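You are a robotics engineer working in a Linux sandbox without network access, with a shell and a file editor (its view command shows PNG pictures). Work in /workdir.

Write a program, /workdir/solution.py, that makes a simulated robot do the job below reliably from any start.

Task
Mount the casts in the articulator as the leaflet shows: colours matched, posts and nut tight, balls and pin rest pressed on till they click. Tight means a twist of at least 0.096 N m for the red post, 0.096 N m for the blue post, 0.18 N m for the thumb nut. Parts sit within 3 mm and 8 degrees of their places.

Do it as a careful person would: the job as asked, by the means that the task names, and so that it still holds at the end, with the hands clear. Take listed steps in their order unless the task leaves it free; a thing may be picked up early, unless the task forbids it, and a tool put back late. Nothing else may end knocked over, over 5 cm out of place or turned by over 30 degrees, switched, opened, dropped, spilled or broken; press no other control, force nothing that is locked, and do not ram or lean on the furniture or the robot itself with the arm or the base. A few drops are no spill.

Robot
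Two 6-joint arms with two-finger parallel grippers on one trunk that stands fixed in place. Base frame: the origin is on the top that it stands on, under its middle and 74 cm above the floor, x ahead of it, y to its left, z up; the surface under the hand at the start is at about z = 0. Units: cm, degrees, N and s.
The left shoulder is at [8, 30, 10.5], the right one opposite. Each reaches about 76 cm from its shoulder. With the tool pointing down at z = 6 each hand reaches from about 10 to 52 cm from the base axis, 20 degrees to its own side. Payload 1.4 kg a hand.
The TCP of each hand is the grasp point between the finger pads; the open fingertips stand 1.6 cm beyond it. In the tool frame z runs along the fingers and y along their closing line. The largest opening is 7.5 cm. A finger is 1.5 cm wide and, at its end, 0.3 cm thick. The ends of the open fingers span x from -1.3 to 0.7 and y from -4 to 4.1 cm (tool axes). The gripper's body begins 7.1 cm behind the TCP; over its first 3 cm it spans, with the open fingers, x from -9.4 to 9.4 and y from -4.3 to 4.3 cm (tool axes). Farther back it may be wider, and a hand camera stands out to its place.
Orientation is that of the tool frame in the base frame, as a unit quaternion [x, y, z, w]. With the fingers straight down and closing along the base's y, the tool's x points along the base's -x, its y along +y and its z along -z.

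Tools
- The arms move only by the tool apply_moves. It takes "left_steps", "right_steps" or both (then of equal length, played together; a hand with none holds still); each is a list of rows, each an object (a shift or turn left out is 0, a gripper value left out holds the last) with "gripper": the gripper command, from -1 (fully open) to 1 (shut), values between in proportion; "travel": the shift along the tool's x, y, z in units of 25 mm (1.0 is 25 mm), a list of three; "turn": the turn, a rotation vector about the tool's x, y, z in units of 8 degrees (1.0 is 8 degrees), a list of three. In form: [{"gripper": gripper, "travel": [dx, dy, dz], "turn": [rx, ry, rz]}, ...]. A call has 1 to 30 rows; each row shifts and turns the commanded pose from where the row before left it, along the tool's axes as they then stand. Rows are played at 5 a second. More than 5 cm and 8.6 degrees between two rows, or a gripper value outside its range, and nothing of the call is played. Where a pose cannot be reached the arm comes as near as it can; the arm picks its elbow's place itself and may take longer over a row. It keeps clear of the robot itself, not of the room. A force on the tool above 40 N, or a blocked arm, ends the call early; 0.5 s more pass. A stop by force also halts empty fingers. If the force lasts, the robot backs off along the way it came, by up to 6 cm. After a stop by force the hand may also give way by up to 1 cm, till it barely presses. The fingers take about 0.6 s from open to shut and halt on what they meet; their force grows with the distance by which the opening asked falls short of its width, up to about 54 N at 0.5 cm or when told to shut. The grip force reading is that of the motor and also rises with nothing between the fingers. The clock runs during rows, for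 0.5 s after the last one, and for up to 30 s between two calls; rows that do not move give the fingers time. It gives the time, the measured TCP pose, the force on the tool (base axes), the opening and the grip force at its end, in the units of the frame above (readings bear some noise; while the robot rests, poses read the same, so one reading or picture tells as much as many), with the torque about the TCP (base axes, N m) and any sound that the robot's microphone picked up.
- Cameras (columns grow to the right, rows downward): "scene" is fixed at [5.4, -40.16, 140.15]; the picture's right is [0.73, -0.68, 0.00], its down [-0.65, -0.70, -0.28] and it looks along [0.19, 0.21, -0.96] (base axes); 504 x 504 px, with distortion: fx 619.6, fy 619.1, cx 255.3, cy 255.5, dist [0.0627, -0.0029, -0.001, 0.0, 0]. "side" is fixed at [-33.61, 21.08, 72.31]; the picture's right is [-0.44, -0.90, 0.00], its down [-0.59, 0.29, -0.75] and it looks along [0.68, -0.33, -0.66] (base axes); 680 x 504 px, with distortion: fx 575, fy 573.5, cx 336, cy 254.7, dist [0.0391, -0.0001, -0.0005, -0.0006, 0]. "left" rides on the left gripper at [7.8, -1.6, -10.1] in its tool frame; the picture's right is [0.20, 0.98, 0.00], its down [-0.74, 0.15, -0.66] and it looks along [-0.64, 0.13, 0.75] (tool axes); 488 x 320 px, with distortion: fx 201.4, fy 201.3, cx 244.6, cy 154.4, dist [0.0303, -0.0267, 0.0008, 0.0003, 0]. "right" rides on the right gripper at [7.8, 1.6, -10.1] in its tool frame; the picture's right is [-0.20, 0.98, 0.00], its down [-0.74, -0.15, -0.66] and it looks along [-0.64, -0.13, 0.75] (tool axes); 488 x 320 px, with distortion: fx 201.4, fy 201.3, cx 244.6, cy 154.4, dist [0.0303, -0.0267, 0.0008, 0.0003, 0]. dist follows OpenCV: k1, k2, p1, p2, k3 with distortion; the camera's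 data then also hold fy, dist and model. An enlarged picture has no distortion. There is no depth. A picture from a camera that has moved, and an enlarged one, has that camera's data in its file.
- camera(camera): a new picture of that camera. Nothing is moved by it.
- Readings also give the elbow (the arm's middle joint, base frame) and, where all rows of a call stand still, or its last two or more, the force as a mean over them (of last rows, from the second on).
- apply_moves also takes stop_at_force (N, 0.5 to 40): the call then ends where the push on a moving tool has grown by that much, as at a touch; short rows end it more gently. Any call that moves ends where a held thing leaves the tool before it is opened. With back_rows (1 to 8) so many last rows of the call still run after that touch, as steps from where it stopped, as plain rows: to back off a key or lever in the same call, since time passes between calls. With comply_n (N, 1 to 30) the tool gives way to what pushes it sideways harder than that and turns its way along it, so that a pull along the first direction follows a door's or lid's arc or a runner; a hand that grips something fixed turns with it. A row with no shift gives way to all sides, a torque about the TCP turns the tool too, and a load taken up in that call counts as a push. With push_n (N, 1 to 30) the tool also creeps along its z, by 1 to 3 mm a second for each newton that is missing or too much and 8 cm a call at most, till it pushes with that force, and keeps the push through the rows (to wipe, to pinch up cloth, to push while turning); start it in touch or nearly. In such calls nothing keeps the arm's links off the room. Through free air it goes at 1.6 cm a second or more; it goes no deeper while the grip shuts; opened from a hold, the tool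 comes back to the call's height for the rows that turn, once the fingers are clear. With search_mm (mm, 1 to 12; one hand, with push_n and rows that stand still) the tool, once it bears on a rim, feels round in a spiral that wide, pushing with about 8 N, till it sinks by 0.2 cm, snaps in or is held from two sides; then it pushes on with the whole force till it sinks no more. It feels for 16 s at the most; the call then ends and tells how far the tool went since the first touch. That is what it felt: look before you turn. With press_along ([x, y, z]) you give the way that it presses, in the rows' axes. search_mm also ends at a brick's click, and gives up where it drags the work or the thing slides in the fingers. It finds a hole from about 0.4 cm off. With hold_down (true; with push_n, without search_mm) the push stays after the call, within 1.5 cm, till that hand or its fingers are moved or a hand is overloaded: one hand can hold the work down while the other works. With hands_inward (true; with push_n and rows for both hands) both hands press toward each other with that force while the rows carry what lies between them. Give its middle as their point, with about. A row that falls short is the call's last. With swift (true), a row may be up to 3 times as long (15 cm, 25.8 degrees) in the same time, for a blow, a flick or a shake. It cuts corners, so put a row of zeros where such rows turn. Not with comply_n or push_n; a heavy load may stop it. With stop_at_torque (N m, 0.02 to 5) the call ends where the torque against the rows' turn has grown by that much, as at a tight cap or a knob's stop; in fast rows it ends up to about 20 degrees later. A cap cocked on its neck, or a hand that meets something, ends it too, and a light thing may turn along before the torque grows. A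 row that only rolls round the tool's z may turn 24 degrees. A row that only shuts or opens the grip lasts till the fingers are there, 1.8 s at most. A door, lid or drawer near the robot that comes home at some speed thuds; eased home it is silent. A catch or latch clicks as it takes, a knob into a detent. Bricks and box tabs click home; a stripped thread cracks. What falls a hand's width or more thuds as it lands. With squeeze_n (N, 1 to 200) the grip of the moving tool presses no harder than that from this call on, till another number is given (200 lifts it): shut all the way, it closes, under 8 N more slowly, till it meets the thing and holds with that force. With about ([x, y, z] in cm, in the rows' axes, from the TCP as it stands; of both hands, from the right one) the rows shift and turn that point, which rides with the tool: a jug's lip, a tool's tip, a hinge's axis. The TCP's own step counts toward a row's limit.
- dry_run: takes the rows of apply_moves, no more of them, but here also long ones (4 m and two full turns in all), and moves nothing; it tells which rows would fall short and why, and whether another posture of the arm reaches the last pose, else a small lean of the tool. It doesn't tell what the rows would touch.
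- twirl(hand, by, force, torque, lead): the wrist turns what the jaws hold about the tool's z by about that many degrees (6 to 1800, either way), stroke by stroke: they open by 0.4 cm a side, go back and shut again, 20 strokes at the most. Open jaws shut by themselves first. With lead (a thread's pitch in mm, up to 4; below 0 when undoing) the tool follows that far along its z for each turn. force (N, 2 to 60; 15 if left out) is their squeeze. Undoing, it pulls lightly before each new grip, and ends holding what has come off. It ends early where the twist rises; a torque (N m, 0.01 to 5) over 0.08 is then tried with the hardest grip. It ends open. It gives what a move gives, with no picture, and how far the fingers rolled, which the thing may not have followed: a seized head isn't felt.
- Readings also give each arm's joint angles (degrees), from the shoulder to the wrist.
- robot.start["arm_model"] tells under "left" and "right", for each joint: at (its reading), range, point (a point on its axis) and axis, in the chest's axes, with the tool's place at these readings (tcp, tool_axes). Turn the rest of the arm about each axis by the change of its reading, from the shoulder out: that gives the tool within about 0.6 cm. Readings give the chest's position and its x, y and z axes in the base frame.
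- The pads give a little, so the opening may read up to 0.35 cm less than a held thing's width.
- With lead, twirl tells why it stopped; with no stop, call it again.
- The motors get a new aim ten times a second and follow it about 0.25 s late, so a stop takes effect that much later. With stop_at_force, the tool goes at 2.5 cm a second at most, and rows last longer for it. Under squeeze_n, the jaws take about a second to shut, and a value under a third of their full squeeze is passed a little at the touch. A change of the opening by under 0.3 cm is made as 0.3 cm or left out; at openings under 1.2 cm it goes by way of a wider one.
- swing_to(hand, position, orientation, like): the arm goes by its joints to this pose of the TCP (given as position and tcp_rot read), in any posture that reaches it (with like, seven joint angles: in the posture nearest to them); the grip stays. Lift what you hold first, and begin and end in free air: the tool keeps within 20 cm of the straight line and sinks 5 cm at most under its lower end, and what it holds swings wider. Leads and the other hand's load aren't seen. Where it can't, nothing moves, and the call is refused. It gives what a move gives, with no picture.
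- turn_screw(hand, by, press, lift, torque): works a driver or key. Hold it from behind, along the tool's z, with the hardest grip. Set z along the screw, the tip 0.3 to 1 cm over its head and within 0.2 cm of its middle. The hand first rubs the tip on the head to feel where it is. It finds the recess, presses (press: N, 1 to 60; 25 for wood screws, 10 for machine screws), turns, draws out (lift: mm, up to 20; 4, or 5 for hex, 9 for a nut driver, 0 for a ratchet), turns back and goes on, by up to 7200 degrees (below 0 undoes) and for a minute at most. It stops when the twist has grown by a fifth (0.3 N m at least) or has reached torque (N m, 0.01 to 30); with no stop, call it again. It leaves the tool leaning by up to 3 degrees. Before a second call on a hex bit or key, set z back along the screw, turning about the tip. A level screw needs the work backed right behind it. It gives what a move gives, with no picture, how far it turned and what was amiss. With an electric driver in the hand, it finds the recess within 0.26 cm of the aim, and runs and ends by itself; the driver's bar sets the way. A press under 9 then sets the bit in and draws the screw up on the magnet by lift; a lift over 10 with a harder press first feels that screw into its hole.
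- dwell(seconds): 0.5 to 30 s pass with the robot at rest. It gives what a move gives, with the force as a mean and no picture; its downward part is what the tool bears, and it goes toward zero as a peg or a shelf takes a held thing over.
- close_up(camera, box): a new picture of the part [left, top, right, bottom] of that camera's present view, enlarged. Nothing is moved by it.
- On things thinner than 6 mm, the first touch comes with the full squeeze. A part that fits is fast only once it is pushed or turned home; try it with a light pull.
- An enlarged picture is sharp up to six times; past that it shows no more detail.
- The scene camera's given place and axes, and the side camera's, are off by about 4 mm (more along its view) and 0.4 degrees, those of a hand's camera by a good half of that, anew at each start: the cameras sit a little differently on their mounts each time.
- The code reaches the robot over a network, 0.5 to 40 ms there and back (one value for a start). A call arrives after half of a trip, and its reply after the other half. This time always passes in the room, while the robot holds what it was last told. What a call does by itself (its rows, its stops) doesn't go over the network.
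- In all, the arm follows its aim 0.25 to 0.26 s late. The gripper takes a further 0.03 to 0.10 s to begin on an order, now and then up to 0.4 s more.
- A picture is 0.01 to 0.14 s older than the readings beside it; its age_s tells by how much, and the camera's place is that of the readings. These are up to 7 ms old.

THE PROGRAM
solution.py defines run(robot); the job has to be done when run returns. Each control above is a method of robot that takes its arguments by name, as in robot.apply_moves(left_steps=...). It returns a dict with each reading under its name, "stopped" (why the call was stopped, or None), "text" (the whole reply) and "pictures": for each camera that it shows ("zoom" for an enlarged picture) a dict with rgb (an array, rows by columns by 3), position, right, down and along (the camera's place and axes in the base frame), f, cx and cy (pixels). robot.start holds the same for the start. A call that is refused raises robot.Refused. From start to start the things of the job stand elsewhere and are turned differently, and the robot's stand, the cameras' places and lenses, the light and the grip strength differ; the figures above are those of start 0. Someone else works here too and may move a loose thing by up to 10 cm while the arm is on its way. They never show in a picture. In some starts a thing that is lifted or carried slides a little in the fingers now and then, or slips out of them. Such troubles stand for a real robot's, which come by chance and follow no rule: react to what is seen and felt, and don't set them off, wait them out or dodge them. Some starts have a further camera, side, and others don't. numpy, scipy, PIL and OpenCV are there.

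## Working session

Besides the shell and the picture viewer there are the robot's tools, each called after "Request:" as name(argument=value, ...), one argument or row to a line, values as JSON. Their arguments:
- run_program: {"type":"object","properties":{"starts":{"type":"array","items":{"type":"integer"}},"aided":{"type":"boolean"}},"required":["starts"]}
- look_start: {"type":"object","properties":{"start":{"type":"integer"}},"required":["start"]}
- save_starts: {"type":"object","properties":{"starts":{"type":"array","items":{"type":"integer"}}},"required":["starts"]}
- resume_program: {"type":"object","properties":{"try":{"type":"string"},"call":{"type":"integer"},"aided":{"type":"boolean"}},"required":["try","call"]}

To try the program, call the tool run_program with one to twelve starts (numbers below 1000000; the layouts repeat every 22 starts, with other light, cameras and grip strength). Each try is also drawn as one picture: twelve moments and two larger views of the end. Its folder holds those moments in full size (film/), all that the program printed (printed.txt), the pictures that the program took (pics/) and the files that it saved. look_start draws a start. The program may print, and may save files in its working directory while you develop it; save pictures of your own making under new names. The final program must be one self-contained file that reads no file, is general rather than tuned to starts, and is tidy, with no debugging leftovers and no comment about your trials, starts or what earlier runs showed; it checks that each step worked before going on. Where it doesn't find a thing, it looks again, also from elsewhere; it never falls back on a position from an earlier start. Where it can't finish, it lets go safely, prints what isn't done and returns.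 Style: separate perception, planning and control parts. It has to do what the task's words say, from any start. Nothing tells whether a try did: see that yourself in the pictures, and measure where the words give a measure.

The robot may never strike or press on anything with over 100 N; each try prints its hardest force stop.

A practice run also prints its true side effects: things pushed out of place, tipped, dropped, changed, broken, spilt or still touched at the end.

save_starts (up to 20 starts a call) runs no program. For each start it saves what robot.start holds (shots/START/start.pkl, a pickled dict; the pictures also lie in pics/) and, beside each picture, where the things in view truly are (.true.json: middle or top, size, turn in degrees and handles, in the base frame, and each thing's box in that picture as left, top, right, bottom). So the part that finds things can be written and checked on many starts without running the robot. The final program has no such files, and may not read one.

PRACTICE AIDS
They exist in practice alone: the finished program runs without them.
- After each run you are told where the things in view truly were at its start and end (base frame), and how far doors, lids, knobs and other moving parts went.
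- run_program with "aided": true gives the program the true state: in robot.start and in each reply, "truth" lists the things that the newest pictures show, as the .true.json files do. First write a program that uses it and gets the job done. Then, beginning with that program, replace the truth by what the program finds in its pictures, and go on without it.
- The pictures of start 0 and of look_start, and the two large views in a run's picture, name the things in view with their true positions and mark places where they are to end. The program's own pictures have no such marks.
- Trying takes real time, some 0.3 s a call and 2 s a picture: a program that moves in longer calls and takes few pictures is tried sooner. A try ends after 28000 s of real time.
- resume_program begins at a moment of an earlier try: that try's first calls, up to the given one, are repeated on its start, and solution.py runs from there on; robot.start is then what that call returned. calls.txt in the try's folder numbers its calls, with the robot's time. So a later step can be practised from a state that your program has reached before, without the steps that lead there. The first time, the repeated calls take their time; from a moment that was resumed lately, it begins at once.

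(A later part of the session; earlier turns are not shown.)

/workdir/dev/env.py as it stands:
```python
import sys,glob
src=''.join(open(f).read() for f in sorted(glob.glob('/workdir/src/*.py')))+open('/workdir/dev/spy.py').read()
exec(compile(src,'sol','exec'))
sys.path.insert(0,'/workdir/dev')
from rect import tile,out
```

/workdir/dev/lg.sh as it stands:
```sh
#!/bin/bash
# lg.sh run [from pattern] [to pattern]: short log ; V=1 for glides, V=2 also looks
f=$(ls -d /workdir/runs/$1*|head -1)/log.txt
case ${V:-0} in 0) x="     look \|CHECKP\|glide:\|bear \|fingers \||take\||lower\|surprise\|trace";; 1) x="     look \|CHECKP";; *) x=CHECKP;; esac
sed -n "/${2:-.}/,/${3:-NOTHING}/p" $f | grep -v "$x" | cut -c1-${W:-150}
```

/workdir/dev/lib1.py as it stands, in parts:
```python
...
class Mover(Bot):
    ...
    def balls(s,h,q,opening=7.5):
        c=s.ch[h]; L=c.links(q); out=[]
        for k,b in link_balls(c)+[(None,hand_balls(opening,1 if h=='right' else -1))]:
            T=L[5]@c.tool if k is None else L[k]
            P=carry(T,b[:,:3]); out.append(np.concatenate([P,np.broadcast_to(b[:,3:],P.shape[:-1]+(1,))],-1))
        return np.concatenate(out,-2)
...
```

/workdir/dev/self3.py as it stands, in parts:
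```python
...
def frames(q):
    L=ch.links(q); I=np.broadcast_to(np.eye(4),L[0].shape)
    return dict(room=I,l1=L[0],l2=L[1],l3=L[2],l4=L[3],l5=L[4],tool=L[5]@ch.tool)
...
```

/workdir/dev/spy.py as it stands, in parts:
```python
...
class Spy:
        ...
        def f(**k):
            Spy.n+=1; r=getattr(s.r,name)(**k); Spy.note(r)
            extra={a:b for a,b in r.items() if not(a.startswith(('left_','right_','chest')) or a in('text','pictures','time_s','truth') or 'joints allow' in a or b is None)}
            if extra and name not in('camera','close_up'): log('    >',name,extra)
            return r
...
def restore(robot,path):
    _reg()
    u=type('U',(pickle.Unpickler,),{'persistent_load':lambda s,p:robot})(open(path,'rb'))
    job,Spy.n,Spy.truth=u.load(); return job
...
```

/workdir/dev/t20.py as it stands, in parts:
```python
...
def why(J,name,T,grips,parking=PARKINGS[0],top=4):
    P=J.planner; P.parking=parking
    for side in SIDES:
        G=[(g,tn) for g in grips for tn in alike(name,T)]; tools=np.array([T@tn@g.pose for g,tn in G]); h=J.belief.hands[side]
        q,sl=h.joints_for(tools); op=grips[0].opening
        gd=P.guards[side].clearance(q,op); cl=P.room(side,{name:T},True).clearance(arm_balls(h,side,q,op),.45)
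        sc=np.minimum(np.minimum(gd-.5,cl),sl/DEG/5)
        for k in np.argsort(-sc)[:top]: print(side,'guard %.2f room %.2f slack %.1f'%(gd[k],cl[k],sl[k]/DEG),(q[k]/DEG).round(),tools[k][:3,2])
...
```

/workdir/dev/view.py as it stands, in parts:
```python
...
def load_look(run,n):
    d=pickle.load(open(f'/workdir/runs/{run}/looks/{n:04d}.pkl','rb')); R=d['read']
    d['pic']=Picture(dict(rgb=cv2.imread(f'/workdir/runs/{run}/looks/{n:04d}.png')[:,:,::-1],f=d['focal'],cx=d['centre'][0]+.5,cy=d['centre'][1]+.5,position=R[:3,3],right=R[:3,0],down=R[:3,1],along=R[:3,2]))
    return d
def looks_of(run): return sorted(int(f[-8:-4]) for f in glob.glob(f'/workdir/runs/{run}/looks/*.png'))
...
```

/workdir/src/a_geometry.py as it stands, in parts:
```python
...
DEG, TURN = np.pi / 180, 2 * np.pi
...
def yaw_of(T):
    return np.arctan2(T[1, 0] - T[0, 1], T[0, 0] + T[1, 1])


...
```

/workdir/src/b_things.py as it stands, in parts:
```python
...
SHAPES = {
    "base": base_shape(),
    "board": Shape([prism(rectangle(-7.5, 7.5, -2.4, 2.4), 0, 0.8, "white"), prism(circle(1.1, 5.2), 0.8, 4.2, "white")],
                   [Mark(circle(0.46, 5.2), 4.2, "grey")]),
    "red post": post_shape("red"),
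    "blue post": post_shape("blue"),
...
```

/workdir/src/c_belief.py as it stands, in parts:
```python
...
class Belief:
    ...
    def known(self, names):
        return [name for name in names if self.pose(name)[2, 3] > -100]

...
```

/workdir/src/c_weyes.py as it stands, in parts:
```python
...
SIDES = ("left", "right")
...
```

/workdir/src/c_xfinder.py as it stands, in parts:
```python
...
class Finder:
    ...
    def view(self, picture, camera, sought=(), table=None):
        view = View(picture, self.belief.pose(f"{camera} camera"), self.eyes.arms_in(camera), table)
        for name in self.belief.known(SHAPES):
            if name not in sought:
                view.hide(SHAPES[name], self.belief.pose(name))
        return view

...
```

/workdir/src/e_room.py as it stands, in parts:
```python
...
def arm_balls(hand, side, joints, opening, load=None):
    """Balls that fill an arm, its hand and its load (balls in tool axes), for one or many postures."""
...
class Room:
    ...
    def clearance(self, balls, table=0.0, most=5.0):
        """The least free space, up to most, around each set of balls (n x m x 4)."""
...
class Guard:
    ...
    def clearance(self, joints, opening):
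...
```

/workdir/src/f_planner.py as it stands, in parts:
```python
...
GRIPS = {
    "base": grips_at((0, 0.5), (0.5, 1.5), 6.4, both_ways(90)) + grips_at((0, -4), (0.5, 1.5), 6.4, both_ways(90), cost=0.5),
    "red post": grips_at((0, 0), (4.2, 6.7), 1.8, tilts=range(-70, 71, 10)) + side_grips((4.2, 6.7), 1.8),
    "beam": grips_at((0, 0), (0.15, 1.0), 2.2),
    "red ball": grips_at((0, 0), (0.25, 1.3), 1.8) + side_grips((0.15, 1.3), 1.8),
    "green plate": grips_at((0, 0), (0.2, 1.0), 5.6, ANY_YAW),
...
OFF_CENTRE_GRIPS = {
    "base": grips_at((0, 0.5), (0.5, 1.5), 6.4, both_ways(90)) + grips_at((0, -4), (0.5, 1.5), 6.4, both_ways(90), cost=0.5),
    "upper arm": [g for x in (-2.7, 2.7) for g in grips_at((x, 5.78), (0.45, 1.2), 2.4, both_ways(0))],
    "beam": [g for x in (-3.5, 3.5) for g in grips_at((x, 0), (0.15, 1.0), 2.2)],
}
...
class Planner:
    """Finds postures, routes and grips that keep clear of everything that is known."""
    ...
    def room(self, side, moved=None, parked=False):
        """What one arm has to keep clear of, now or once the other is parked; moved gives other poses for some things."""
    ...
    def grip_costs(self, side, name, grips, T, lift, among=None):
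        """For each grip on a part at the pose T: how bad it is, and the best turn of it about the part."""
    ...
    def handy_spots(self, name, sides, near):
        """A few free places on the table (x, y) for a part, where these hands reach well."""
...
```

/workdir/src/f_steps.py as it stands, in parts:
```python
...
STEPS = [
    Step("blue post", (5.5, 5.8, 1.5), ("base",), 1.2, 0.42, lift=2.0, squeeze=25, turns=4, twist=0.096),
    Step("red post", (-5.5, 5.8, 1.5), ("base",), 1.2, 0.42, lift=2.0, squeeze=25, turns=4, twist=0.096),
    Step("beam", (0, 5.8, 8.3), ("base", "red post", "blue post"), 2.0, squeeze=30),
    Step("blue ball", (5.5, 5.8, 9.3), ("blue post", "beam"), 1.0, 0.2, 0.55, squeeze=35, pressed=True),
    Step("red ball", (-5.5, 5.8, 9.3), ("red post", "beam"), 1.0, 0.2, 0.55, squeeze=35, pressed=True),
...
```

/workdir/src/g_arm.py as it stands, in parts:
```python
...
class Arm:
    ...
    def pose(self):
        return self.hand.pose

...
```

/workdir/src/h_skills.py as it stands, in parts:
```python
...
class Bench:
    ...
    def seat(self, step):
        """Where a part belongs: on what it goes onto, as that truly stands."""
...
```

```bash
cd /workdir; cat dev/t20.py dev/feas.py; grep "cal \[" runs/035_start*/log.txt runs/031_start*/log.txt | cut -c6-150
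```

```text
from feas import *
def why(J,name,T,grips,parking=PARKINGS[0],top=4):
    P=J.planner; P.parking=parking
    for side in SIDES:
        G=[(g,tn) for g in grips for tn in alike(name,T)]; tools=np.array([T@tn@g.pose for g,tn in G]); h=J.belief.hands[side]
        q,sl=h.joints_for(tools); op=grips[0].opening
        gd=P.guards[side].clearance(q,op); cl=P.room(side,{name:T},True).clearance(arm_balls(h,side,q,op),.45)
        sc=np.minimum(np.minimum(gd-.5,cl),sl/DEG/5)
        for k in np.argsort(-sc)[:top]: print(side,'guard %.2f room %.2f slack %.1f'%(gd[k],cl[k],sl[k]/DEG),(q[k]/DEG).round(),tools[k][:3,2])
if __name__=='__main__':
    J=J0(11); print({n:J.belief.pose(n)[:2,3].round() for n in SHAPES if norm(J.belief.pose(n)[:2,3]-(12,-22))<20})
    why(J,'thumb nut',J.belief.pose('thumb nut'),GRIPS['thumb nut'])
    why(J,'thumb nut',J.belief.pose('thumb nut'),GRIPS['thumb nut'],PARKINGS[2],2)
from env import *
class R0:
    def __init__(s,n): s.start=pickle.load(open(f'/workdir/shots/{n}/start.pkl','rb'))
class J0:
    def __init__(s,n):
        Spy.truth={}; r=R0(n); s.belief=b=Belief(); st=r.start
        for k in SIDES: b.add_hand(k,Chain(st['arm_model'][k],np.array(st['chest position'])),st)
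        s.eyes=Eyes(r,b); s.finder=Finder(b,s.eyes); s.planner=Planner(b,s.eyes); seed_from_truth(s,n)
LAY=[0,1,2,3,4,5,50,51]+list(range(8,22))
if __name__=='__main__':
  for n in ([int(a) for a in sys.argv[1:]] or LAY):
    J=J0(n); b=J.belief; row=[]; t=time.time(); l=J.planner.room_for_posts()
    if l: row.append(f'SLIDE {l.side[0]}{l.cost:.0f}'); b.put('base',None,l.goal,spread(.1,1))
    B=b.pose('base')
    for s in STEPS:
        G=B@pose(s.seat)
        row.append(''.join(w[0] for w in s.name.split())+':')
        for k in range(4):
            try: l=J.planner.next_leg(s,G)
            except Trouble: row[-1]+='---- '+str(b.pose(s.name)[:2,3].round()); break
            row[-1]+=f'{l.side[0]}{l.cost:.0f}'+('(skew%.0f)'%(l.grip.skew/DEG) if l.grip.skew else '')+('(P%.0f)'%(J.planner.parking[0]/DEG) if J.planner.parking[0]<-.3 else '')+'!'*CAUTIONS.index(J.planner.caution)+'+'*(not l.last)
            J.planner.working=l.side
            if l.last: break
            b.put(s.name,None,l.goal,spread(.1,1))
        b.put(s.name,'base',pose(s.seat),spread(.1,1))
        if s.turns:
            w=J.planner.somehow(lambda:J.planner.sweep(s.name,shifted(G,s.rest*Z),SCREW_GRIPS[s.name])); row[-1]+='/SWEEP----' if w is None else '/%s%.0f'%(w[0][0],w[2]/DEG)
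        if s.pressed and J.planner.somehow(lambda:J.planner.approach(s.name,PRESSES[s.name])) is None: row[-1]+='/PRESS----'
    print(n,B[:2,3].round(),round(yaw_of(B)/DEG),' '.join(row),'%.0fs'%(time.time()-t),flush=True)
035_start0/log.txt:[50 81s]    cal [-0.05 -0.13  0.03] [-0.26 -0.34  0.07 -0.02 -0.1  -0.52 -0.22  1.89] mount [  7.95   1.84 -10.  ]
035_start1/log.txt:[64 151s]    cal [ 0.24 -0.51  0.29] [ 0.16 -0.5   0.47 -0.17 -0.13 -0.3   3.39 -3.03] mount [  7.69  -1.68 -10.04]
035_start1/log.txt:[387 599s]    cal [-0.85 -0.21 -0.11] [ 0.37 -0.71 -0.11 -0.56 -0.21 -2.43 -1.24  5.64] mount [  8.16   1.65 -10.  ]
035_start16/log.txt:[33 64s]    cal [-0.94  0.42 -0.05] [ 0.24 -0.98  0.23 -0.09 -0.03 -1.69  0.84  0.38] mount [ 7.94 -1.9  -9.99]
035_start16/log.txt:[282 463s]    cal [-0.25 -0.1   0.18] [-0.13 -0.26 -0.11  0.04 -0.07 -0.18 -1.1   0.41] mount [ 7.74  1.49 -9.9 ]
035_start2/log.txt:[28 55s]    cal [ 1.28 -0.47  0.1 ] [ 0.32 -0.    0.08  0.04 -0.13  1.59  1.7  -3.17] mount [ 7.85 -1.61 -9.97]
035_start2/log.txt:[287 463s]    cal [0.17 0.18 0.13] [-0.12 -0.73  0.01 -0.02 -0.11 -0.96  0.21 -4.34] mount [ 7.75  1.46 -9.91]
035_start3/log.txt:[31 56s]    cal [-0.27  0.4   0.04] [ 0.15 -0.51 -0.13 -0.2  -0.07 -2.31 -0.09 -0.38] mount [ 7.83 -1.47 -9.98]
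035_start3/log.txt:[376 539s]    cal [0.32 0.24 0.04] [-0.32 -0.59  0.13 -0.03 -0.22 -1.31 -0.57 -2.96] mount [ 7.45  1.7  -9.78]
035_start4/log.txt:[33 59s]    cal [0.9  0.66 0.02] [ 0.14 -0.16 -0.43  0.21  0.02  1.44 -1.88  2.1 ] mount [ 7.76 -1.48 -9.91]
035_start4/log.txt:[320 495s]    cal [ 0.86  0.79 -0.65] [-0.53 -0.68 -0.49 -0.17 -0.42  3.68 -0.71 -6.51] mount [ 7.76  1.77 -9.69]
035_start5/log.txt:[29 58s]    cal [ 0.17 -0.56  0.3 ] [ 0.01 -0.67  0.11  0.17 -0.13  1.71  2.41 -0.28] mount [ 7.78 -1.72 -9.98]
035_start5/log.txt:[337 504s]    cal [-1.17 -0.59  0.11] [ 0.36 -0.38  0.21  0.06 -0.13 -2.43  0.42  2.45] mount [ 7.71  1.7  -9.97]
035_start9/log.txt:[27 48s]    cal [ 0.84  0.41 -0.08] [ 0.05 -0.11 -0.04 -0.08  0.05  1.28  1.24  0.03] mount [ 7.73 -1.72 -9.94]
035_start9/log.txt:[282 454s]    cal [ 0.84  0.24 -0.19] [-0.23 -0.27 -0.4  -0.26  0.05  1.29 -1.04  1.57] mount [ 7.85  1.53 -9.87]
031_start16/log.txt:[35 69s]    cal [-0.8   0.38 -0.01] [ 0.16 -0.75  0.27 -0.04 -0.04 -1.8   1.08  0.39] mount [  7.97  -1.91 -10.  ]
031_start16/log.txt:[320 498s]    cal [-0.29  0.05  0.22] [-0.4   0.33 -0.17  0.01 -0.09 -0.2  -0.25  0.5 ] mount [ 7.86  1.7  -9.95]
031_start2/log.txt:[30 57s]    cal [ 1.2  -0.43  0.09] [ 0.16  0.09 -0.07  0.02 -0.15  1.5   1.87 -3.04] mount [ 7.88 -1.58 -9.98]
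031_start2/log.txt:[407 574s]    cal [ 0.03 -0.38 -0.58] [ 0.68  0.13  0.45 -0.02 -0.6  -1.32  0.87 -3.63] mount [  8.1    1.96 -10.03]
031_start3/log.txt:[31 57s]    cal [-0.21  0.48  0.01] [ 0.19 -0.56 -0.27 -0.21 -0.07 -2.29 -0.1  -0.45] mount [ 7.8  -1.47 -9.97]
031_start9/log.txt:[54 75s]    cal [ 0.76  0.22 -0.04] [-0.16 -0.07  0.07 -0.25  0.1   1.27  1.75  0.15] mount [ 7.77 -1.78 -9.93]
```

```bash
cd /workdir; cat dev/env.py; cat > dev/t22.py <<'EOF'
from t20 import *
class NoRobot: start=None
def load_cp(run,k): return restore(None,f'/workdir/runs/{run}/cp_{k}.pkl')
if __name__=='__main__':
    job=load_cp('035_start4',11); J=job.bench; b=J.belief
    for n in ('upper arm','leaflet'): T=b.pose(n); print(n,T[:3,3],yaw_of(T)/DEG)
    print([ (t['name'],t['centre'],t['yaw'],t['size']) for t in Spy.truth.values() if t['name']=='leaflet'])
    why(J,'upper arm',b.pose('upper arm'),GRIPS['upper arm']+OFF_CENTRE_GRIPS['upper arm'])
    s=STEPS[11]; print('seat'); why(J,'upper arm',J.seat(s),GRIPS['upper arm'])
    for side in SIDES: print(side,J.planner.grip_costs(side,'upper arm',GRIPS['upper arm'],J.seat(s),s.entry+.7)[0])
EOF
cd dev; python3 t22.py
```

```text
import sys,glob
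src=''.join(open(f).read() for f in sorted(glob.glob('/workdir/src/*.py')))+open('/workdir/dev/spy.py').read()
exec(compile(src,'sol','exec'))
sys.path.insert(0,'/workdir/dev')
from rect import tile,out
upper arm [61.15 22.49 -0.  ] 134.49828007641162
leaflet [40.91 -0.4   0.75] -129.48676866383965
[('leaflet', [48.8, -7.1, 13.3], -130.0, [42.0, 19.3, 26.5])]
left guard 5.50 room 0.56 slack 65.7 [  7.  30.  95.  19.  68. -34.] [ 0.45 -0.46 -0.77]
left guard 5.50 room 0.56 slack 59.2 [  4.  27. 106.   3.  61. -32.] [ 0.54 -0.55 -0.64]
left guard 5.50 room 0.56 slack 53.2 [  9.  36.  82.  35.  74. -35.] [ 0.35 -0.36 -0.87]
left guard 5.50 room 0.15 slack 11.3 [ 13.  67.  22.  77. 109.  54.] [ 0.24  0.24 -0.94]
right guard 5.50 room -1.87 slack -60.1 [  44.   81.   14.   41.   89. -174.] [ 0.46  0.45 -0.77]
right guard 5.50 room -1.97 slack -61.5 [  44.   68.   48.   10.   89. -173.] [ 0.55  0.54 -0.64]
right guard 5.50 room -1.78 slack -73.5 [44. 79. 14. 34. 89.  7.] [ 0.55  0.54 -0.64]
right guard 5.50 room -2.00 slack -76.5 [ 44.  78.  14.  54.  89. 186.] [ 0.36  0.35 -0.87]
seat
left guard 5.50 room 0.55 slack 2.9 [ 29.  -8. 109.  85. 110. 114.] [ 0.02  0.34 -0.94]
left guard 5.50 room 0.54 slack 7.8 [  -5.  -11.  120.   80.   43. -106.] [-0.05 -0.76 -0.64]
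left guard 5.50 room 0.48 slack 14.3 [ -9. -11. 123.  74.  63.  73.] [-0.03 -0.5  -0.87]
left guard 5.50 room 0.45 slack 12.3 [  2. -14. 118.  76.  52. -94.] [-0.04 -0.64 -0.77]
right guard 5.50 room 0.63 slack 67.7 [65. 27. 80. 20. 74. -7.] [ 0.05  0.76 -0.64]
right guard 5.50 room -0.23 slack 47.0 [66. 36. 60. 41. 77. -9.] [ 0.04  0.64 -0.77]
right guard 5.50 room -1.66 slack 15.8 [ 67.  57.  18.  72.  80. -10.] [ 0.03  0.5  -0.87]
right guard 5.50 room -2.79 slack -48.6 [ 65.  38.  57.  62.  83. 167.] [ 0.02  0.34 -0.94]
left [ inf  inf 4.91  inf 3.01  inf 3.06  inf 3.14  inf 2.86 3.57 3.35 2.72  inf 2.46  inf 2.56  inf  inf  inf  inf]
right [ inf 2.91  inf  inf  inf  inf  inf  inf  inf  inf  inf  inf  inf  inf  inf  inf  inf  inf  inf  inf  inf  inf]
```

```bash
cd /workdir/dev; cat > /tmp/v.py <<'EOF'
import sys; sys.path.insert(0,'/workdir/dev')
from t22 import *
job=load_cp('035_start4',11); J=job.bench; b=J.belief; P=J.planner; s=STEPS[11]
print(SHAPES['upper arm'].radius,{n:b.pose(n)[:2,3].round() for n in b.known(SHAPES) if b.frames[n].parent is None})
for sides in (['left'],['left','right']): print(P.handy_spots('upper arm',sides,J.seat(s)[:3,3]))
print(P.grip_costs('left','upper arm',GRIPS['upper arm'],b.pose('upper arm'),s.lift)[0])
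EOF
python3 /tmp/v.py
```

```text
10.027748589348024 {'base': array([27., 25.]), 'board': array([47., 41.]), 'upper arm': array([61., 22.]), 'thumb nut': array([ 24., -10.]), 'leaflet': array([41., -0.]), 'wax box': array([86., 23.]), 'putty tub': array([ 22., -37.])}
[array([ 50., -18.]), array([ 44., -24.]), array([ 38., -30.]), array([ 50., -30.]), array([ 44., -36.])]
[array([ 41., -30.]), array([ 47., -24.]), array([ 50., -15.]), array([ 41., -39.]), array([ 50., -33.])]
[inf inf inf inf inf inf inf inf inf inf inf inf inf inf inf inf inf inf inf inf inf inf]
```

```bash
cd /workdir; for s in 16 2 3 9 5; do V=2 W=150 dev/lg.sh 035_start$s "do incisal pin" "DONE incisal" | grep -E "plan|look . (upper arm|incisal).*upper|look . upper|sank" | head -7; done; V=2 W=170 dev/lg.sh 035_start2 "do blue ball" "DONE blue ball" | head -30;  V=2 W=170 dev/lg.sh 035_start9 "do red ball" "DONE red ball" | head -34
```

```text
[597 782s]    plan leg(right grip(tilt -30) [25.18 -1.56  2.69] c3.8 last) -14.999999999999998
[610 797s]     look r upper arm m0.94 l7 d0.04 | incisal pin m0.70 l27 d0.10
[612 798s]     look r upper arm m0.82 l13 d0.03 | incisal pin m0.73 l27 d0.15
[614 799s]     look r upper arm m0.83 l13 d0.05 | incisal pin m0.65 l26 d0.05
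[615 799s]     look s upper arm m0.87 l79 d0.07 | incisal pin m0.62 l2 d0.09 | base m0.74 l93 d0.05
[617 801s]     look r upper arm m0.85 l15 d0.03 | incisal pin m0.72 l24 d0.06
[619 804s]     look r upper arm m0.85 l21 d0.06 | incisal pin m0.73 l21 d0.05
[842 1042s]    plan leg(left grip(tilt -30) [31.41 13.06  2.69] c3.9 last) -14.999999999999998
[857 1059s]     look l upper arm m0.81 l83 d0.09 | incisal pin m0.76 l33 d0.05 | base m0.80 l27 d0.09
[859 1061s]     look l upper arm m0.81 l88 d0.10 | incisal pin m0.75 l33 d0.05 | base m0.80 l35 d0.11
[863 1064s]     look l upper arm m0.80 l88 d0.10 | incisal pin m0.70 l32 d0.03 | base m0.78 l36 d0.11
[864 1064s]     look s upper arm m0.76 l88 d0.17 | incisal pin m0.75 l1 d0.03 | base m0.42 l109 d0.92
[868 1067s]     look l upper arm m0.79 l86 d0.13 | incisal pin m0.78 l32 d0.02 | base m0.79 l36 d0.16
[870 1068s]     look l upper arm m0.80 l87 d0.11 | incisal pin m0.71 l32 d0.02 | base m0.76 l37 d0.12
[838 986s]    plan leg(left grip(tilt -30) [38.08  5.95  2.7 ] c3.8 last) -14.999999999999998
[852 1007s]     look l upper arm m0.91 l40 d0.05 | incisal pin m0.87 l24 d0.02
[854 1008s]     look l upper arm m0.89 l44 d0.08 | incisal pin m0.85 l22 d0.02
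[857 1010s]     look l upper arm m0.87 l44 d0.09 | incisal pin m0.84 l23 d0.05 | base m0.00 l0 d0.09
[858 1010s]     look s upper arm m0.80 l97 d0.12 | incisal pin m0.38 l3 d0.05 | base m0.52 l102 d0.25
[862 1013s]     look l upper arm m0.88 l46 d0.10 | incisal pin m0.87 l23 d0.04 | base m0.00 l0 d0.10
[865 1015s]     look l upper arm m0.87 l45 d0.07 | incisal pin m0.84 l23 d0.04 | base m0.00 l0 d0.05
[698 873s]    plan leg(left grip(tilt -30) [27.92 32.    2.7 ] c4.1 last) -14.999999999999998
[712 889s]     look l upper arm m0.93 l6 d0.05 | incisal pin m0.85 l27 d0.03
[714 890s]     look l upper arm m0.87 l14 d0.05 | incisal pin m0.82 l27 d0.05
[718 892s]     look l upper arm m0.87 l14 d0.03 | incisal pin m0.82 l27 d0.12
[719 892s]     look s upper arm m0.78 l60 d0.25 | incisal pin m0.00 l0 d0.01 | base m0.70 l63 d0.04
[722 894s]     look l upper arm m0.88 l14 d0.06 | incisal pin m0.81 l27 d0.03
[724 896s]     look l upper arm m0.88 l17 d0.02 | incisal pin m0.82 l24 d0.07
[727 917s]    plan leg(left grip(tilt -30) [22.47 18.76  2.7 ] c4.1 last) -14.999999999999998
[741 933s]     look l upper arm m0.82 l86 d0.09 | incisal pin m0.61 l31 d0.04 | base m0.00 l0 d0.07
[743 934s]     look l upper arm m0.78 l92 d0.09 | incisal pin m0.69 l30 d0.04 | base m0.83 l3 d0.04
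[747 937s]     look l upper arm m0.78 l95 d0.04 | incisal pin m0.68 l29 d0.04 | base m0.90 l4 d0.01
[748 937s]     look s upper arm m0.78 l84 d0.29 | incisal pin m0.00 l0 d0.01 | base m0.51 l105 d0.01
[752 940s]     look l upper arm m0.78 l96 d0.06 | incisal pin m0.71 l29 d0.04 | base m0.88 l4 d0.06
[754 942s]     look l upper arm m0.78 l96 d0.05 | incisal pin m0.71 l27 d0.02 | base m0.92 l9 d0.04
[257 421s] do blue ball
[258 421s]    plan leg(left grip(tilt -110) [19.09  9.91  0.89] c3.3 relay) -14.999999999999998
[258 421s] ||take left blue ball grip(tilt -110)
[260 428s]     look l blue ball m0.80 l14 d0.13
[262 430s]     look l blue ball m0.80 l15 d0.17
[264 432s]      surprise blue ball as left sees it 25
[264 432s]      surprise blue ball as left sees it 23
[264 432s]      surprise blue ball as left sees it 22
[264 432s]      surprise blue ball as left sees it 21
[264 432s]     look l blue ball m0.68 l14 d0.31
[268 434s]      surprise blue ball as left sees it 24
[268 434s]      surprise blue ball as left sees it 23
[268 434s]      surprise blue ball as left sees it 23
[268 434s]      surprise blue ball as left sees it 21
[268 434s]     look l blue ball m0.83 l14 d0.19
[269 435s]   truth blue ball [58.7, 23.5, 0.9] yaw 24.0 tilt 90 [0.0, 1.8] belief [59.3  23.43  0.89] yaw 23.3 tilt 90.0
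[270 436s]    fingers 1.71 33.1 {'squeeze_n': 35}
[272 437s]     look l blue ball m0.80 l12 d0.15
[272 437s]    in hand [-0.04  0.05  0.13 -0.27 -0.69  0.68]
[272 437s] |||set_down left blue ball .
[274 442s]     look l blue ball m0.80 l9 d0.05
[277 445s]    glide: miss [ 0.08 -0.46  0.54] F [-2.3 -0.8  3.2] (0.3, 91)
[277 445s]   truth blue ball [19.5, 8.6, 1.2] yaw -50.0 tilt 91 [0.3, 2.2] belief [20.2   8.48  0.97] yaw -45.0 tilt 90.0
[278 446s]    fingers 3.11 0.0 {}
[280 447s]     look l blue ball m0.58 l15 d0.38
[280 447s]   truth blue ball [19.7, 8.6, 0.9] yaw -45.0 tilt 108 [-0.4, 2.1] belief [20.35  8.49  0.89] yaw -46.1 tilt 90.0
[280 447s]    plan leg(right grip(tilt -55) [35.91  0.05  9.31] c4.5 last) -14.999999999999998
[281 450s] ||calibrate right
[283 454s]     look r base m0.82 l150 d1.49
[285 459s]     look r base m0.81 l134 d0.30
[355 516s] do red ball
[356 516s]    plan leg(right grip(tilt 70) [27.34 18.38  9.3 ] c7.2 last) -14.999999999999998
[357 519s] ||take right red ball grip(tilt 70)
[359 521s]     look r red ball m0.03 l12 d2.80
[364 521s]    search right 1 lost ['red ball']
[365 521s]     look r red ball m0.14 l11 d2.11
[365 521s] |||||TROUBLE in sight : the red ball is not where it was @ ['sight']
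[365 521s] |recover red ball the red ball is not where it was
[366 525s]    astray 39.37 -8.41 90.0
[367 526s]    fingers 4.42 0.0 {}
[368 528s] ||find [red ball]
[373 528s]    search scene 1 lost ['red ball']
[378 528s]    search right 1 lost []
[379 528s]    plan leg(right grip(tilt -70) [27.34 18.39  9.3 ] c4.5 last) -14.999999999999998
[379 528s] ||take right red ball grip(tilt -70)
[381 536s]     look r red ball m0.29 l4 d0.30
[383 539s]     look r red ball m0.54 l12 d0.45
[388 539s]    search right 1 lost []
[388 539s] |||||TROUBLE in sight : the red ball lies otherwise than was thought @ ['sight']
[388 539s] |recover red ball the red ball lies otherwise than was thought
[389 543s]    astray 43.23 -8.40 90.0
[390 544s]    fingers 4.28 0.0 {}
[392 545s]    plan leg(right grip(tilt 70) [27.35 18.39  9.3 ] c6.3 last) -14.999999999999998
[392 545s] ||take right red ball grip(tilt 70)
[394 549s]     look r red ball m0.81 l9 d0.25
[396 551s]     look r red ball m0.85 l12 d0.27
[398 552s]     look r red ball m0.60 l12 d0.50
[401 554s]     look r red ball m0.66 l12 d0.35
[401 554s]   truth red ball [17.8, -24.0, 0.9] yaw 57.0 tilt 90 [0.0, 1.8] belief [ 18.5  -23.44   0.89] yaw 147.4 tilt 90.0
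[402 555s]    fingers 1.69 31.6 {'squeeze_n': 35}
[404 556s]     look r red ball m0.70 l7 d0.34
[404 556s]    in hand [ 0.04  0.02  0.08  0.25  0.17 -0.17]
[404 556s] ||lower right red ball .
[406 560s]     look r beam m0.81 l16 d0.15 | red post m0.42 l7 d0.12 | red ball m0.60 l11 d0.03 | base m0.68 l56 d0.11
```

```bash
cd /workdir; V=1 W=170 dev/lg.sh 035_start2 "calibrate right" "DONE blue ball" | grep -v surprise | head -24; V=1 W=190 dev/lg.sh 035_start3 "DONE wax" "DONE upper cast" | grep -v surprise | head -30; grep -h -A3 "set_down" runs/035_start*/log.txt | grep -c . ; grep -h -B1 "truth" runs/035_start*/log.txt | grep -A1 "glide: miss" | grep -v "^--" | cut -c1-150 | head -40
```

```text
[281 450s] ||calibrate right
[287 463s]    cal [0.17 0.18 0.13] [-0.12 -0.73  0.01 -0.02 -0.11 -0.96  0.21 -4.34] mount [ 7.75  1.46 -9.91]
[287 463s] ||take right blue ball grip(tilt -55)
[296 470s]    search right 1 lost ['blue ball']
[305 480s]     > apply_moves {'the right forearm leant on something, up to 5 N': ''}
[306 481s]     > apply_moves {'the right forearm leant on something, up to 5 N': ''}
[309 483s]   truth blue ball [19.7, 8.6, 0.9] yaw -45.0 tilt 108 [-0.4, 2.1] belief [22.13  7.99  0.89] yaw -43.0 tilt 90.0
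[310 485s]    fingers 0.0 28.8 {'squeeze_n': 35}
[310 485s] |||TROUBLE in take : the fingers missed the blue ball @ ['take']
[310 485s] |recover blue ball the fingers missed the blue ball
[311 486s]    astray 17.15 -8.40 90.1
[312 487s]    fingers 2.27 0.1 {}
[314 488s]    plan leg(right grip(tilt -60) [35.88  0.06  9.31] c4.6 last) -14.999999999999998
[314 488s] ||take right blue ball grip(tilt -60)
[320 495s]    search right 1 lost []
[320 495s] |||||TROUBLE in sight : the blue ball lies otherwise than was thought @ ['sight']
[320 495s] |recover blue ball the blue ball lies otherwise than was thought
[321 498s]    astray 22.53 -8.38 90.0
[322 499s]    fingers 4.41 0.0 {}
[324 501s]    plan leg(right grip(tilt 60) [35.99 -0.04  9.31] c7.3 last) -14.999999999999998
[324 501s] ||take right blue ball grip(tilt 60)
[333 510s]   truth blue ball [17.2, 13.2, 0.9] yaw 145.0 tilt 90 [-0.2, 2.0] belief [17.83 13.21  0.89] yaw -125.0 tilt 90.0
[334 512s]    fingers 1.71 33.5 {'squeeze_n': 35}
[336 513s]    in hand [-0.01 -0.05  0.07 -0.   -0.29  0.46]
[631 769s] DONE wax bite cpu 133 18:57
[631 769s]    = wax bite: true xy [0.   0.23] z [5.8, 6.9] yaw 1 tilt 0 | belief [-0.08  0.06  0.15] yaw 0.4 tilt 1.0
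[631 769s] do upper cast
[632 769s]    plan leg(left grip(tilt 0) [39.41 12.5   6.4 ] c5.2 last) -14.999999999999998
[633 776s] ||take left upper cast grip(tilt 0)
[645 787s]   truth upper cast [32.7, 31.6, 2.2] yaw -152.0 tilt 0 [0.0, 4.3] belief [32.94 32.04  2.12] yaw -151.2 tilt 0.0
[646 788s]    fingers 6.66 19.0 {'squeeze_n': 20.0}
[648 789s]    in hand [-0.   -0.05  0.02  0.23  0.54 -0.62]
[648 789s] ||lower left upper cast .
[665 812s]    = upper cast: true xy [0.02 0.08] z [7.3, 11.7] yaw 0 tilt 0 | belief [-0.02  0.15  0.99] yaw -0.1 tilt 0.1
[666 817s]    glide: miss [-0.02  0.03 -0.02] F [ 3.  -2.3 -0.8] (6.5, 0)
[668 818s]    glide: miss [-0.04  0.1   0.33] F [ 0.5 -1.4  3.3] (6.4, 1)
[669 818s]    sank to 0.05 [-0. -0.  0.] 6.4 1
[669 818s]    = upper cast: true xy [-0.1   0.16] z [6.4, 10.8] yaw 0 tilt 1 | belief [-0.05  0.2   0.05] yaw -0.1 tilt 0.6
[670 823s]    fingers 7.49 0.1 {}
[672 824s]    astray 0.04 0.11 1.0
[672 824s] DONE upper cast cpu 150 18:59
99
[413 623s]    glide: miss [0.43 0.15 0.65] F [3.1 3.6 8.8] (0.0, 91)
[413 623s]   truth red ball [35.0, -27.0, 0.9] yaw 158.0 tilt 91 [0.0, 1.8] belief [ 35.47 -26.85   0.87] yaw 88.4 tilt 89.7
[424 597s]    glide: miss [-0.05 -0.13  0.45] F [2.2 2.2 2.2] (0.0, 1)
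[424 597s]   truth lower cast [35.4, 5.5, 1.9] yaw 135.0 tilt 1 [0.0, 3.8] belief [34.95  5.84  1.93] yaw 134.8 tilt 0.1
[565 751s]    glide: miss [-0.   -0.    0.38] F [ 1.2 -2.3  0.7] (0.0, 0)
[565 751s]   truth upper arm [32.3, -17.9, 0.8] yaw 180.0 tilt 0 [0.0, 1.7] belief [ 31.99 -17.59   0.82] yaw 180.0 tilt 0.3
[277 445s]    glide: miss [ 0.08 -0.46  0.54] F [-2.3 -0.8  3.2] (0.3, 91)
[277 445s]   truth blue ball [19.5, 8.6, 1.2] yaw -50.0 tilt 91 [0.3, 2.2] belief [20.2   8.48  0.97] yaw -45.0 tilt 90.0
[564 766s]    glide: miss [-0.01  0.11  0.63] F [-0.3  0.6  6.9] (0.0, 0)
[564 766s]   truth lower cast [28.4, 24.2, 1.9] yaw -180.0 tilt 0 [0.0, 3.7] belief [28.99 24.11  1.82] yaw -179.8 tilt 0.1
[645 852s]    glide: miss [ 0.02 -0.15  0.38] F [ 2.1 -1.7  5. ] (0.0, 0)
[645 852s]   truth wax bite [37.7, -41.8, 0.5] yaw -180.0 tilt 0 [0.0, 1.1] belief [ 38.02 -41.94   0.51] yaw -180.0 tilt 0.1
[663 874s]    glide: miss [0.03 0.12 0.31] F [ 0.1 -1.3  3.5] (0.0, 0)
[663 874s]   truth wax bite [13.4, 3.2, 0.6] yaw -135.0 tilt 0 [0.0, 1.1] belief [13.9   3.25  0.49] yaw -135.1 tilt 0.1
[366 521s]    glide: miss [ 0.03 -0.01  0.66] F [ 4.8 -3.1  5.4] (0.0, 0)
[366 521s]   truth green plate [25.5, 2.6, 0.8] yaw -91.0 tilt 0 [0.0, 1.6] belief [26.03  2.98  0.77] yaw -90.1 tilt 0.0
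[582 725s]    glide: miss [-0.    0.02  0.35] F [2.4 4.5 3.8] (0.0, 0)
[582 725s]   truth wax bite [25.7, 5.6, 0.5] yaw 45.0 tilt 0 [0.0, 1.1] belief [26.14  5.88  0.51] yaw 45.0 tilt 0.2
[771 915s]    glide: miss [ 0.08 -0.05  0.67] F [-1.3 -0.1  6.6] (0.0, 0)
[771 915s]   truth upper arm [31.8, 44.0, 0.8] yaw 0.0 tilt 0 [0.0, 1.6] belief [32.09 44.55  0.77] yaw -0.0 tilt 0.4
[789 936s]    glide: miss [ 0.09 -0.08  0.3 ] F [ 0.2 -1.2  2.4] (0.0, 0)
[789 936s]   truth upper arm [16.1, 8.6, 0.8] yaw -91.0 tilt 0 [0.0, 1.6] belief [16.68  8.93  0.79] yaw -90.2 tilt 0.1
[266 429s]    glide: miss [ 0.46 -0.03  0.65] F [-0.9  0.3  6.7] (0.0, 89)
[266 429s]   truth blue ball [41.7, 26.7, 0.9] yaw -172.0 tilt 89 [0.0, 1.8] belief [41.48 26.97  0.88] yaw -44.2 tilt 89.0
[343 520s]    glide: miss [0.05 0.24 0.63] F [-0.9  1.2  5.2] (0.0, 91)
[343 520s]   truth red ball [23.2, 3.0, 0.9] yaw -129.0 tilt 91 [0.0, 1.8] belief [23.05  3.26  0.84] yaw 179.7 tilt 90.4
[545 748s]    glide: miss [-0.04 -0.01  0.66] F [ 0.4 -1.3  5.5] (0.0, 0)
[545 748s]   truth wax bite [26.1, 2.5, 0.5] yaw -45.0 tilt 0 [0.0, 1.1] belief [25.82  2.84  0.46] yaw -45.2 tilt 0.2
[432 600s]    glide: miss [ 0.03 -0.04  0.61] F [-0.8  1.4  5.6] (0.0, 0)
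[432 600s]   truth green plate [17.5, -2.6, 0.8] yaw 135.0 tilt 0 [0.0, 1.6] belief [17.04 -3.05  0.73] yaw 135.0 tilt 0.4
[561 752s]    glide: miss [-0.07  0.07  0.34] F [-0.1 -1.6  2.2] (0.0, 0)
[561 752s]   truth wax bite [35.2, -2.5, 0.5] yaw -91.0 tilt 0 [0.0, 1.1] belief [34.74 -2.93  0.51] yaw -89.9 tilt 0.3
[687 883s]    glide: miss [-0.19  0.03  0.59] F [-3.1 -0.7  2.8] (0.0, 0)
[687 883s]   truth upper arm [50.0, 45.6, 0.8] yaw -136.0 tilt 0 [0.0, 1.6] belief [49.59 45.34  0.74] yaw -135.4 tilt 0.4
[272 435s]    glide: miss [ 0.15 -0.13  0.38] F [-0.5 -1.9  2.9] (0.0, 90)
[272 435s]   truth blue ball [22.4, -9.8, 0.9] yaw 18.0 tilt 90 [0.0, 1.8] belief [23.14 -9.12  0.92] yaw -179.8 tilt 90.0
[452 607s]    glide: miss [-0.04 -0.02  0.63] F [1.6 1.9 6.8] (0.0, 0)
[452 607s]   truth green plate [16.3, -9.7, 0.8] yaw -90.0 tilt 0 [0.0, 1.6] belief [16.95 -9.01  0.74] yaw -90.0 tilt 0.1
[665 843s]    glide: miss [ 0.03 -0.06  0.67] F [0.5 1.3 5.4] (0.0, 0)
[665 843s]   truth upper arm [43.8, 23.0, 0.8] yaw 45.0 tilt 0 [0.0, 1.6] belief [44.33 23.66  0.78] yaw 45.1 tilt 0.3
```

```bash
cd /workdir; grep -h "leant" runs/03*/log.txt | cut -c1-120 | head; cat > /tmp/v.py <<'EOF'
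import sys,json; sys.argv=['x']; __name__='v'
exec(open('/workdir/dev/view.py').read())
run='035_start2'
for n in [k for k in looks_of(run) if 288<k<310]:
    d=load_look(run,n); b,op,vp=pickle.loads(d['state']); h=b.hands['right']
    P=Planner(b,None); balls=arm_balls(h,'right',h.joints,op['right']); c=P.room('right').clearance(balls[:15,None],np.inf,12)
    print(n,{k:round(f.match,2) for k,f in d['fits'].items()},'tcp',h.pose[:3,3],'z',h.pose[:3,2],'q',(h.joints/DEG).round(),'vals',h.values[:3],h.values[5:11]/DEG,c.round(1))
print(balls[:15])
EOF
python3 /tmp/v.py; python3 dev/view.py 035_start2 280,289-309 3
```

```text
[675 611s]     > apply_moves {'left hand out of reach, approached as far as the arm can': "row 8 (row 8: the arm would m
[305 480s]     > apply_moves {'the right forearm leant on something, up to 5 N': ''}
[306 481s]     > apply_moves {'the right forearm leant on something, up to 5 N': ''}
289 {'blue ball': 0.67} tcp [18.77  4.69  4.85] z [-0.4   0.41 -0.82] q [ 50.  25. 102.  49.  54.  47.] vals [0.17 0.18 0.13] [ 0.01 -0.02 -0.11 -0.96  0.21 -4.34] [12.  12.  12.  12.  12.  12.  12.  12.  12.  12.  12.  11.2  7.3  3.6  5.2]
291 {'blue ball': 0.58} tcp [20.41  8.32  5.98] z [-0.38  0.43 -0.82] q [ 51.  24. 104.  46.  54. 106.] vals [ 0.43  0.09 -0.06] [ 0.16 -0.06 -0.17 -0.75  0.06 -4.15] [12.  12.  12.  12.  12.  12.  12.  12.  12.  12.  12.  11.5  7.6  4.   5.5]
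297 {'blue ball': 0.51} tcp [20.41  8.32  5.98] z [-0.38  0.43 -0.82] q [ 51.  24. 104.  46.  54. 106.] vals [ 0.43  0.09 -0.06] [ 0.16 -0.06 -0.17 -0.75  0.06 -4.15] [12.  12.  12.  12.  12.  12.  12.  12.  12.  12.  12.  11.5  7.6  4.   5.5]
299 {'blue ball': 0.71} tcp [20.39  8.25  3.49] z [-0.4   0.42 -0.82] q [ 50.  27. 105.  44.  54. 102.] vals [ 0.39  0.17 -0.08] [ 0.13 -0.07 -0.21 -0.71  0.08 -4.13] [11.9 12.  12.  12.  12.  12.  12.  12.  12.  12.  12.   9.   5.1  1.5  3.4]
304 {'blue ball': 0.82} tcp [20.31  8.44  2.05] z [-0.41  0.41 -0.82] q [ 51.  30. 105.  42.  54. 101.] vals [ 0.4   0.15 -0.07] [ 0.05 -0.1  -0.17 -0.77 -0.11 -4.18] [11.7 12.  12.  12.  12.  12.  12.  12.  12.  12.  10.9  7.6  3.8  0.6  2.3]
[[  9.86 -25.14  17.33   4.6 ]
 [ 11.25 -23.33  21.34   4.6 ]
 [ 12.64 -21.51  25.36   4.6 ]
 [ 14.03 -19.7   29.37   4.6 ]
 [ 15.42 -17.89  33.39   4.6 ]
 [ 19.02 -13.42  35.21   4.3 ]
 [ 20.73 -11.39  32.75   4.3 ]
 [ 22.44  -9.35  30.3    4.3 ]
 [ 24.15  -7.32  27.85   4.3 ]
 [ 25.86  -5.29  25.39   4.3 ]
 [ 27.57  -3.25  22.94   4.3 ]
 [ 29.28  -1.22  20.49   4.3 ]
 [ 30.74   0.47  16.94   4.3 ]
 [ 32.2    2.16  13.39   4.3 ]
 [ 29.72  -0.9   13.11   3.8 ]]
```

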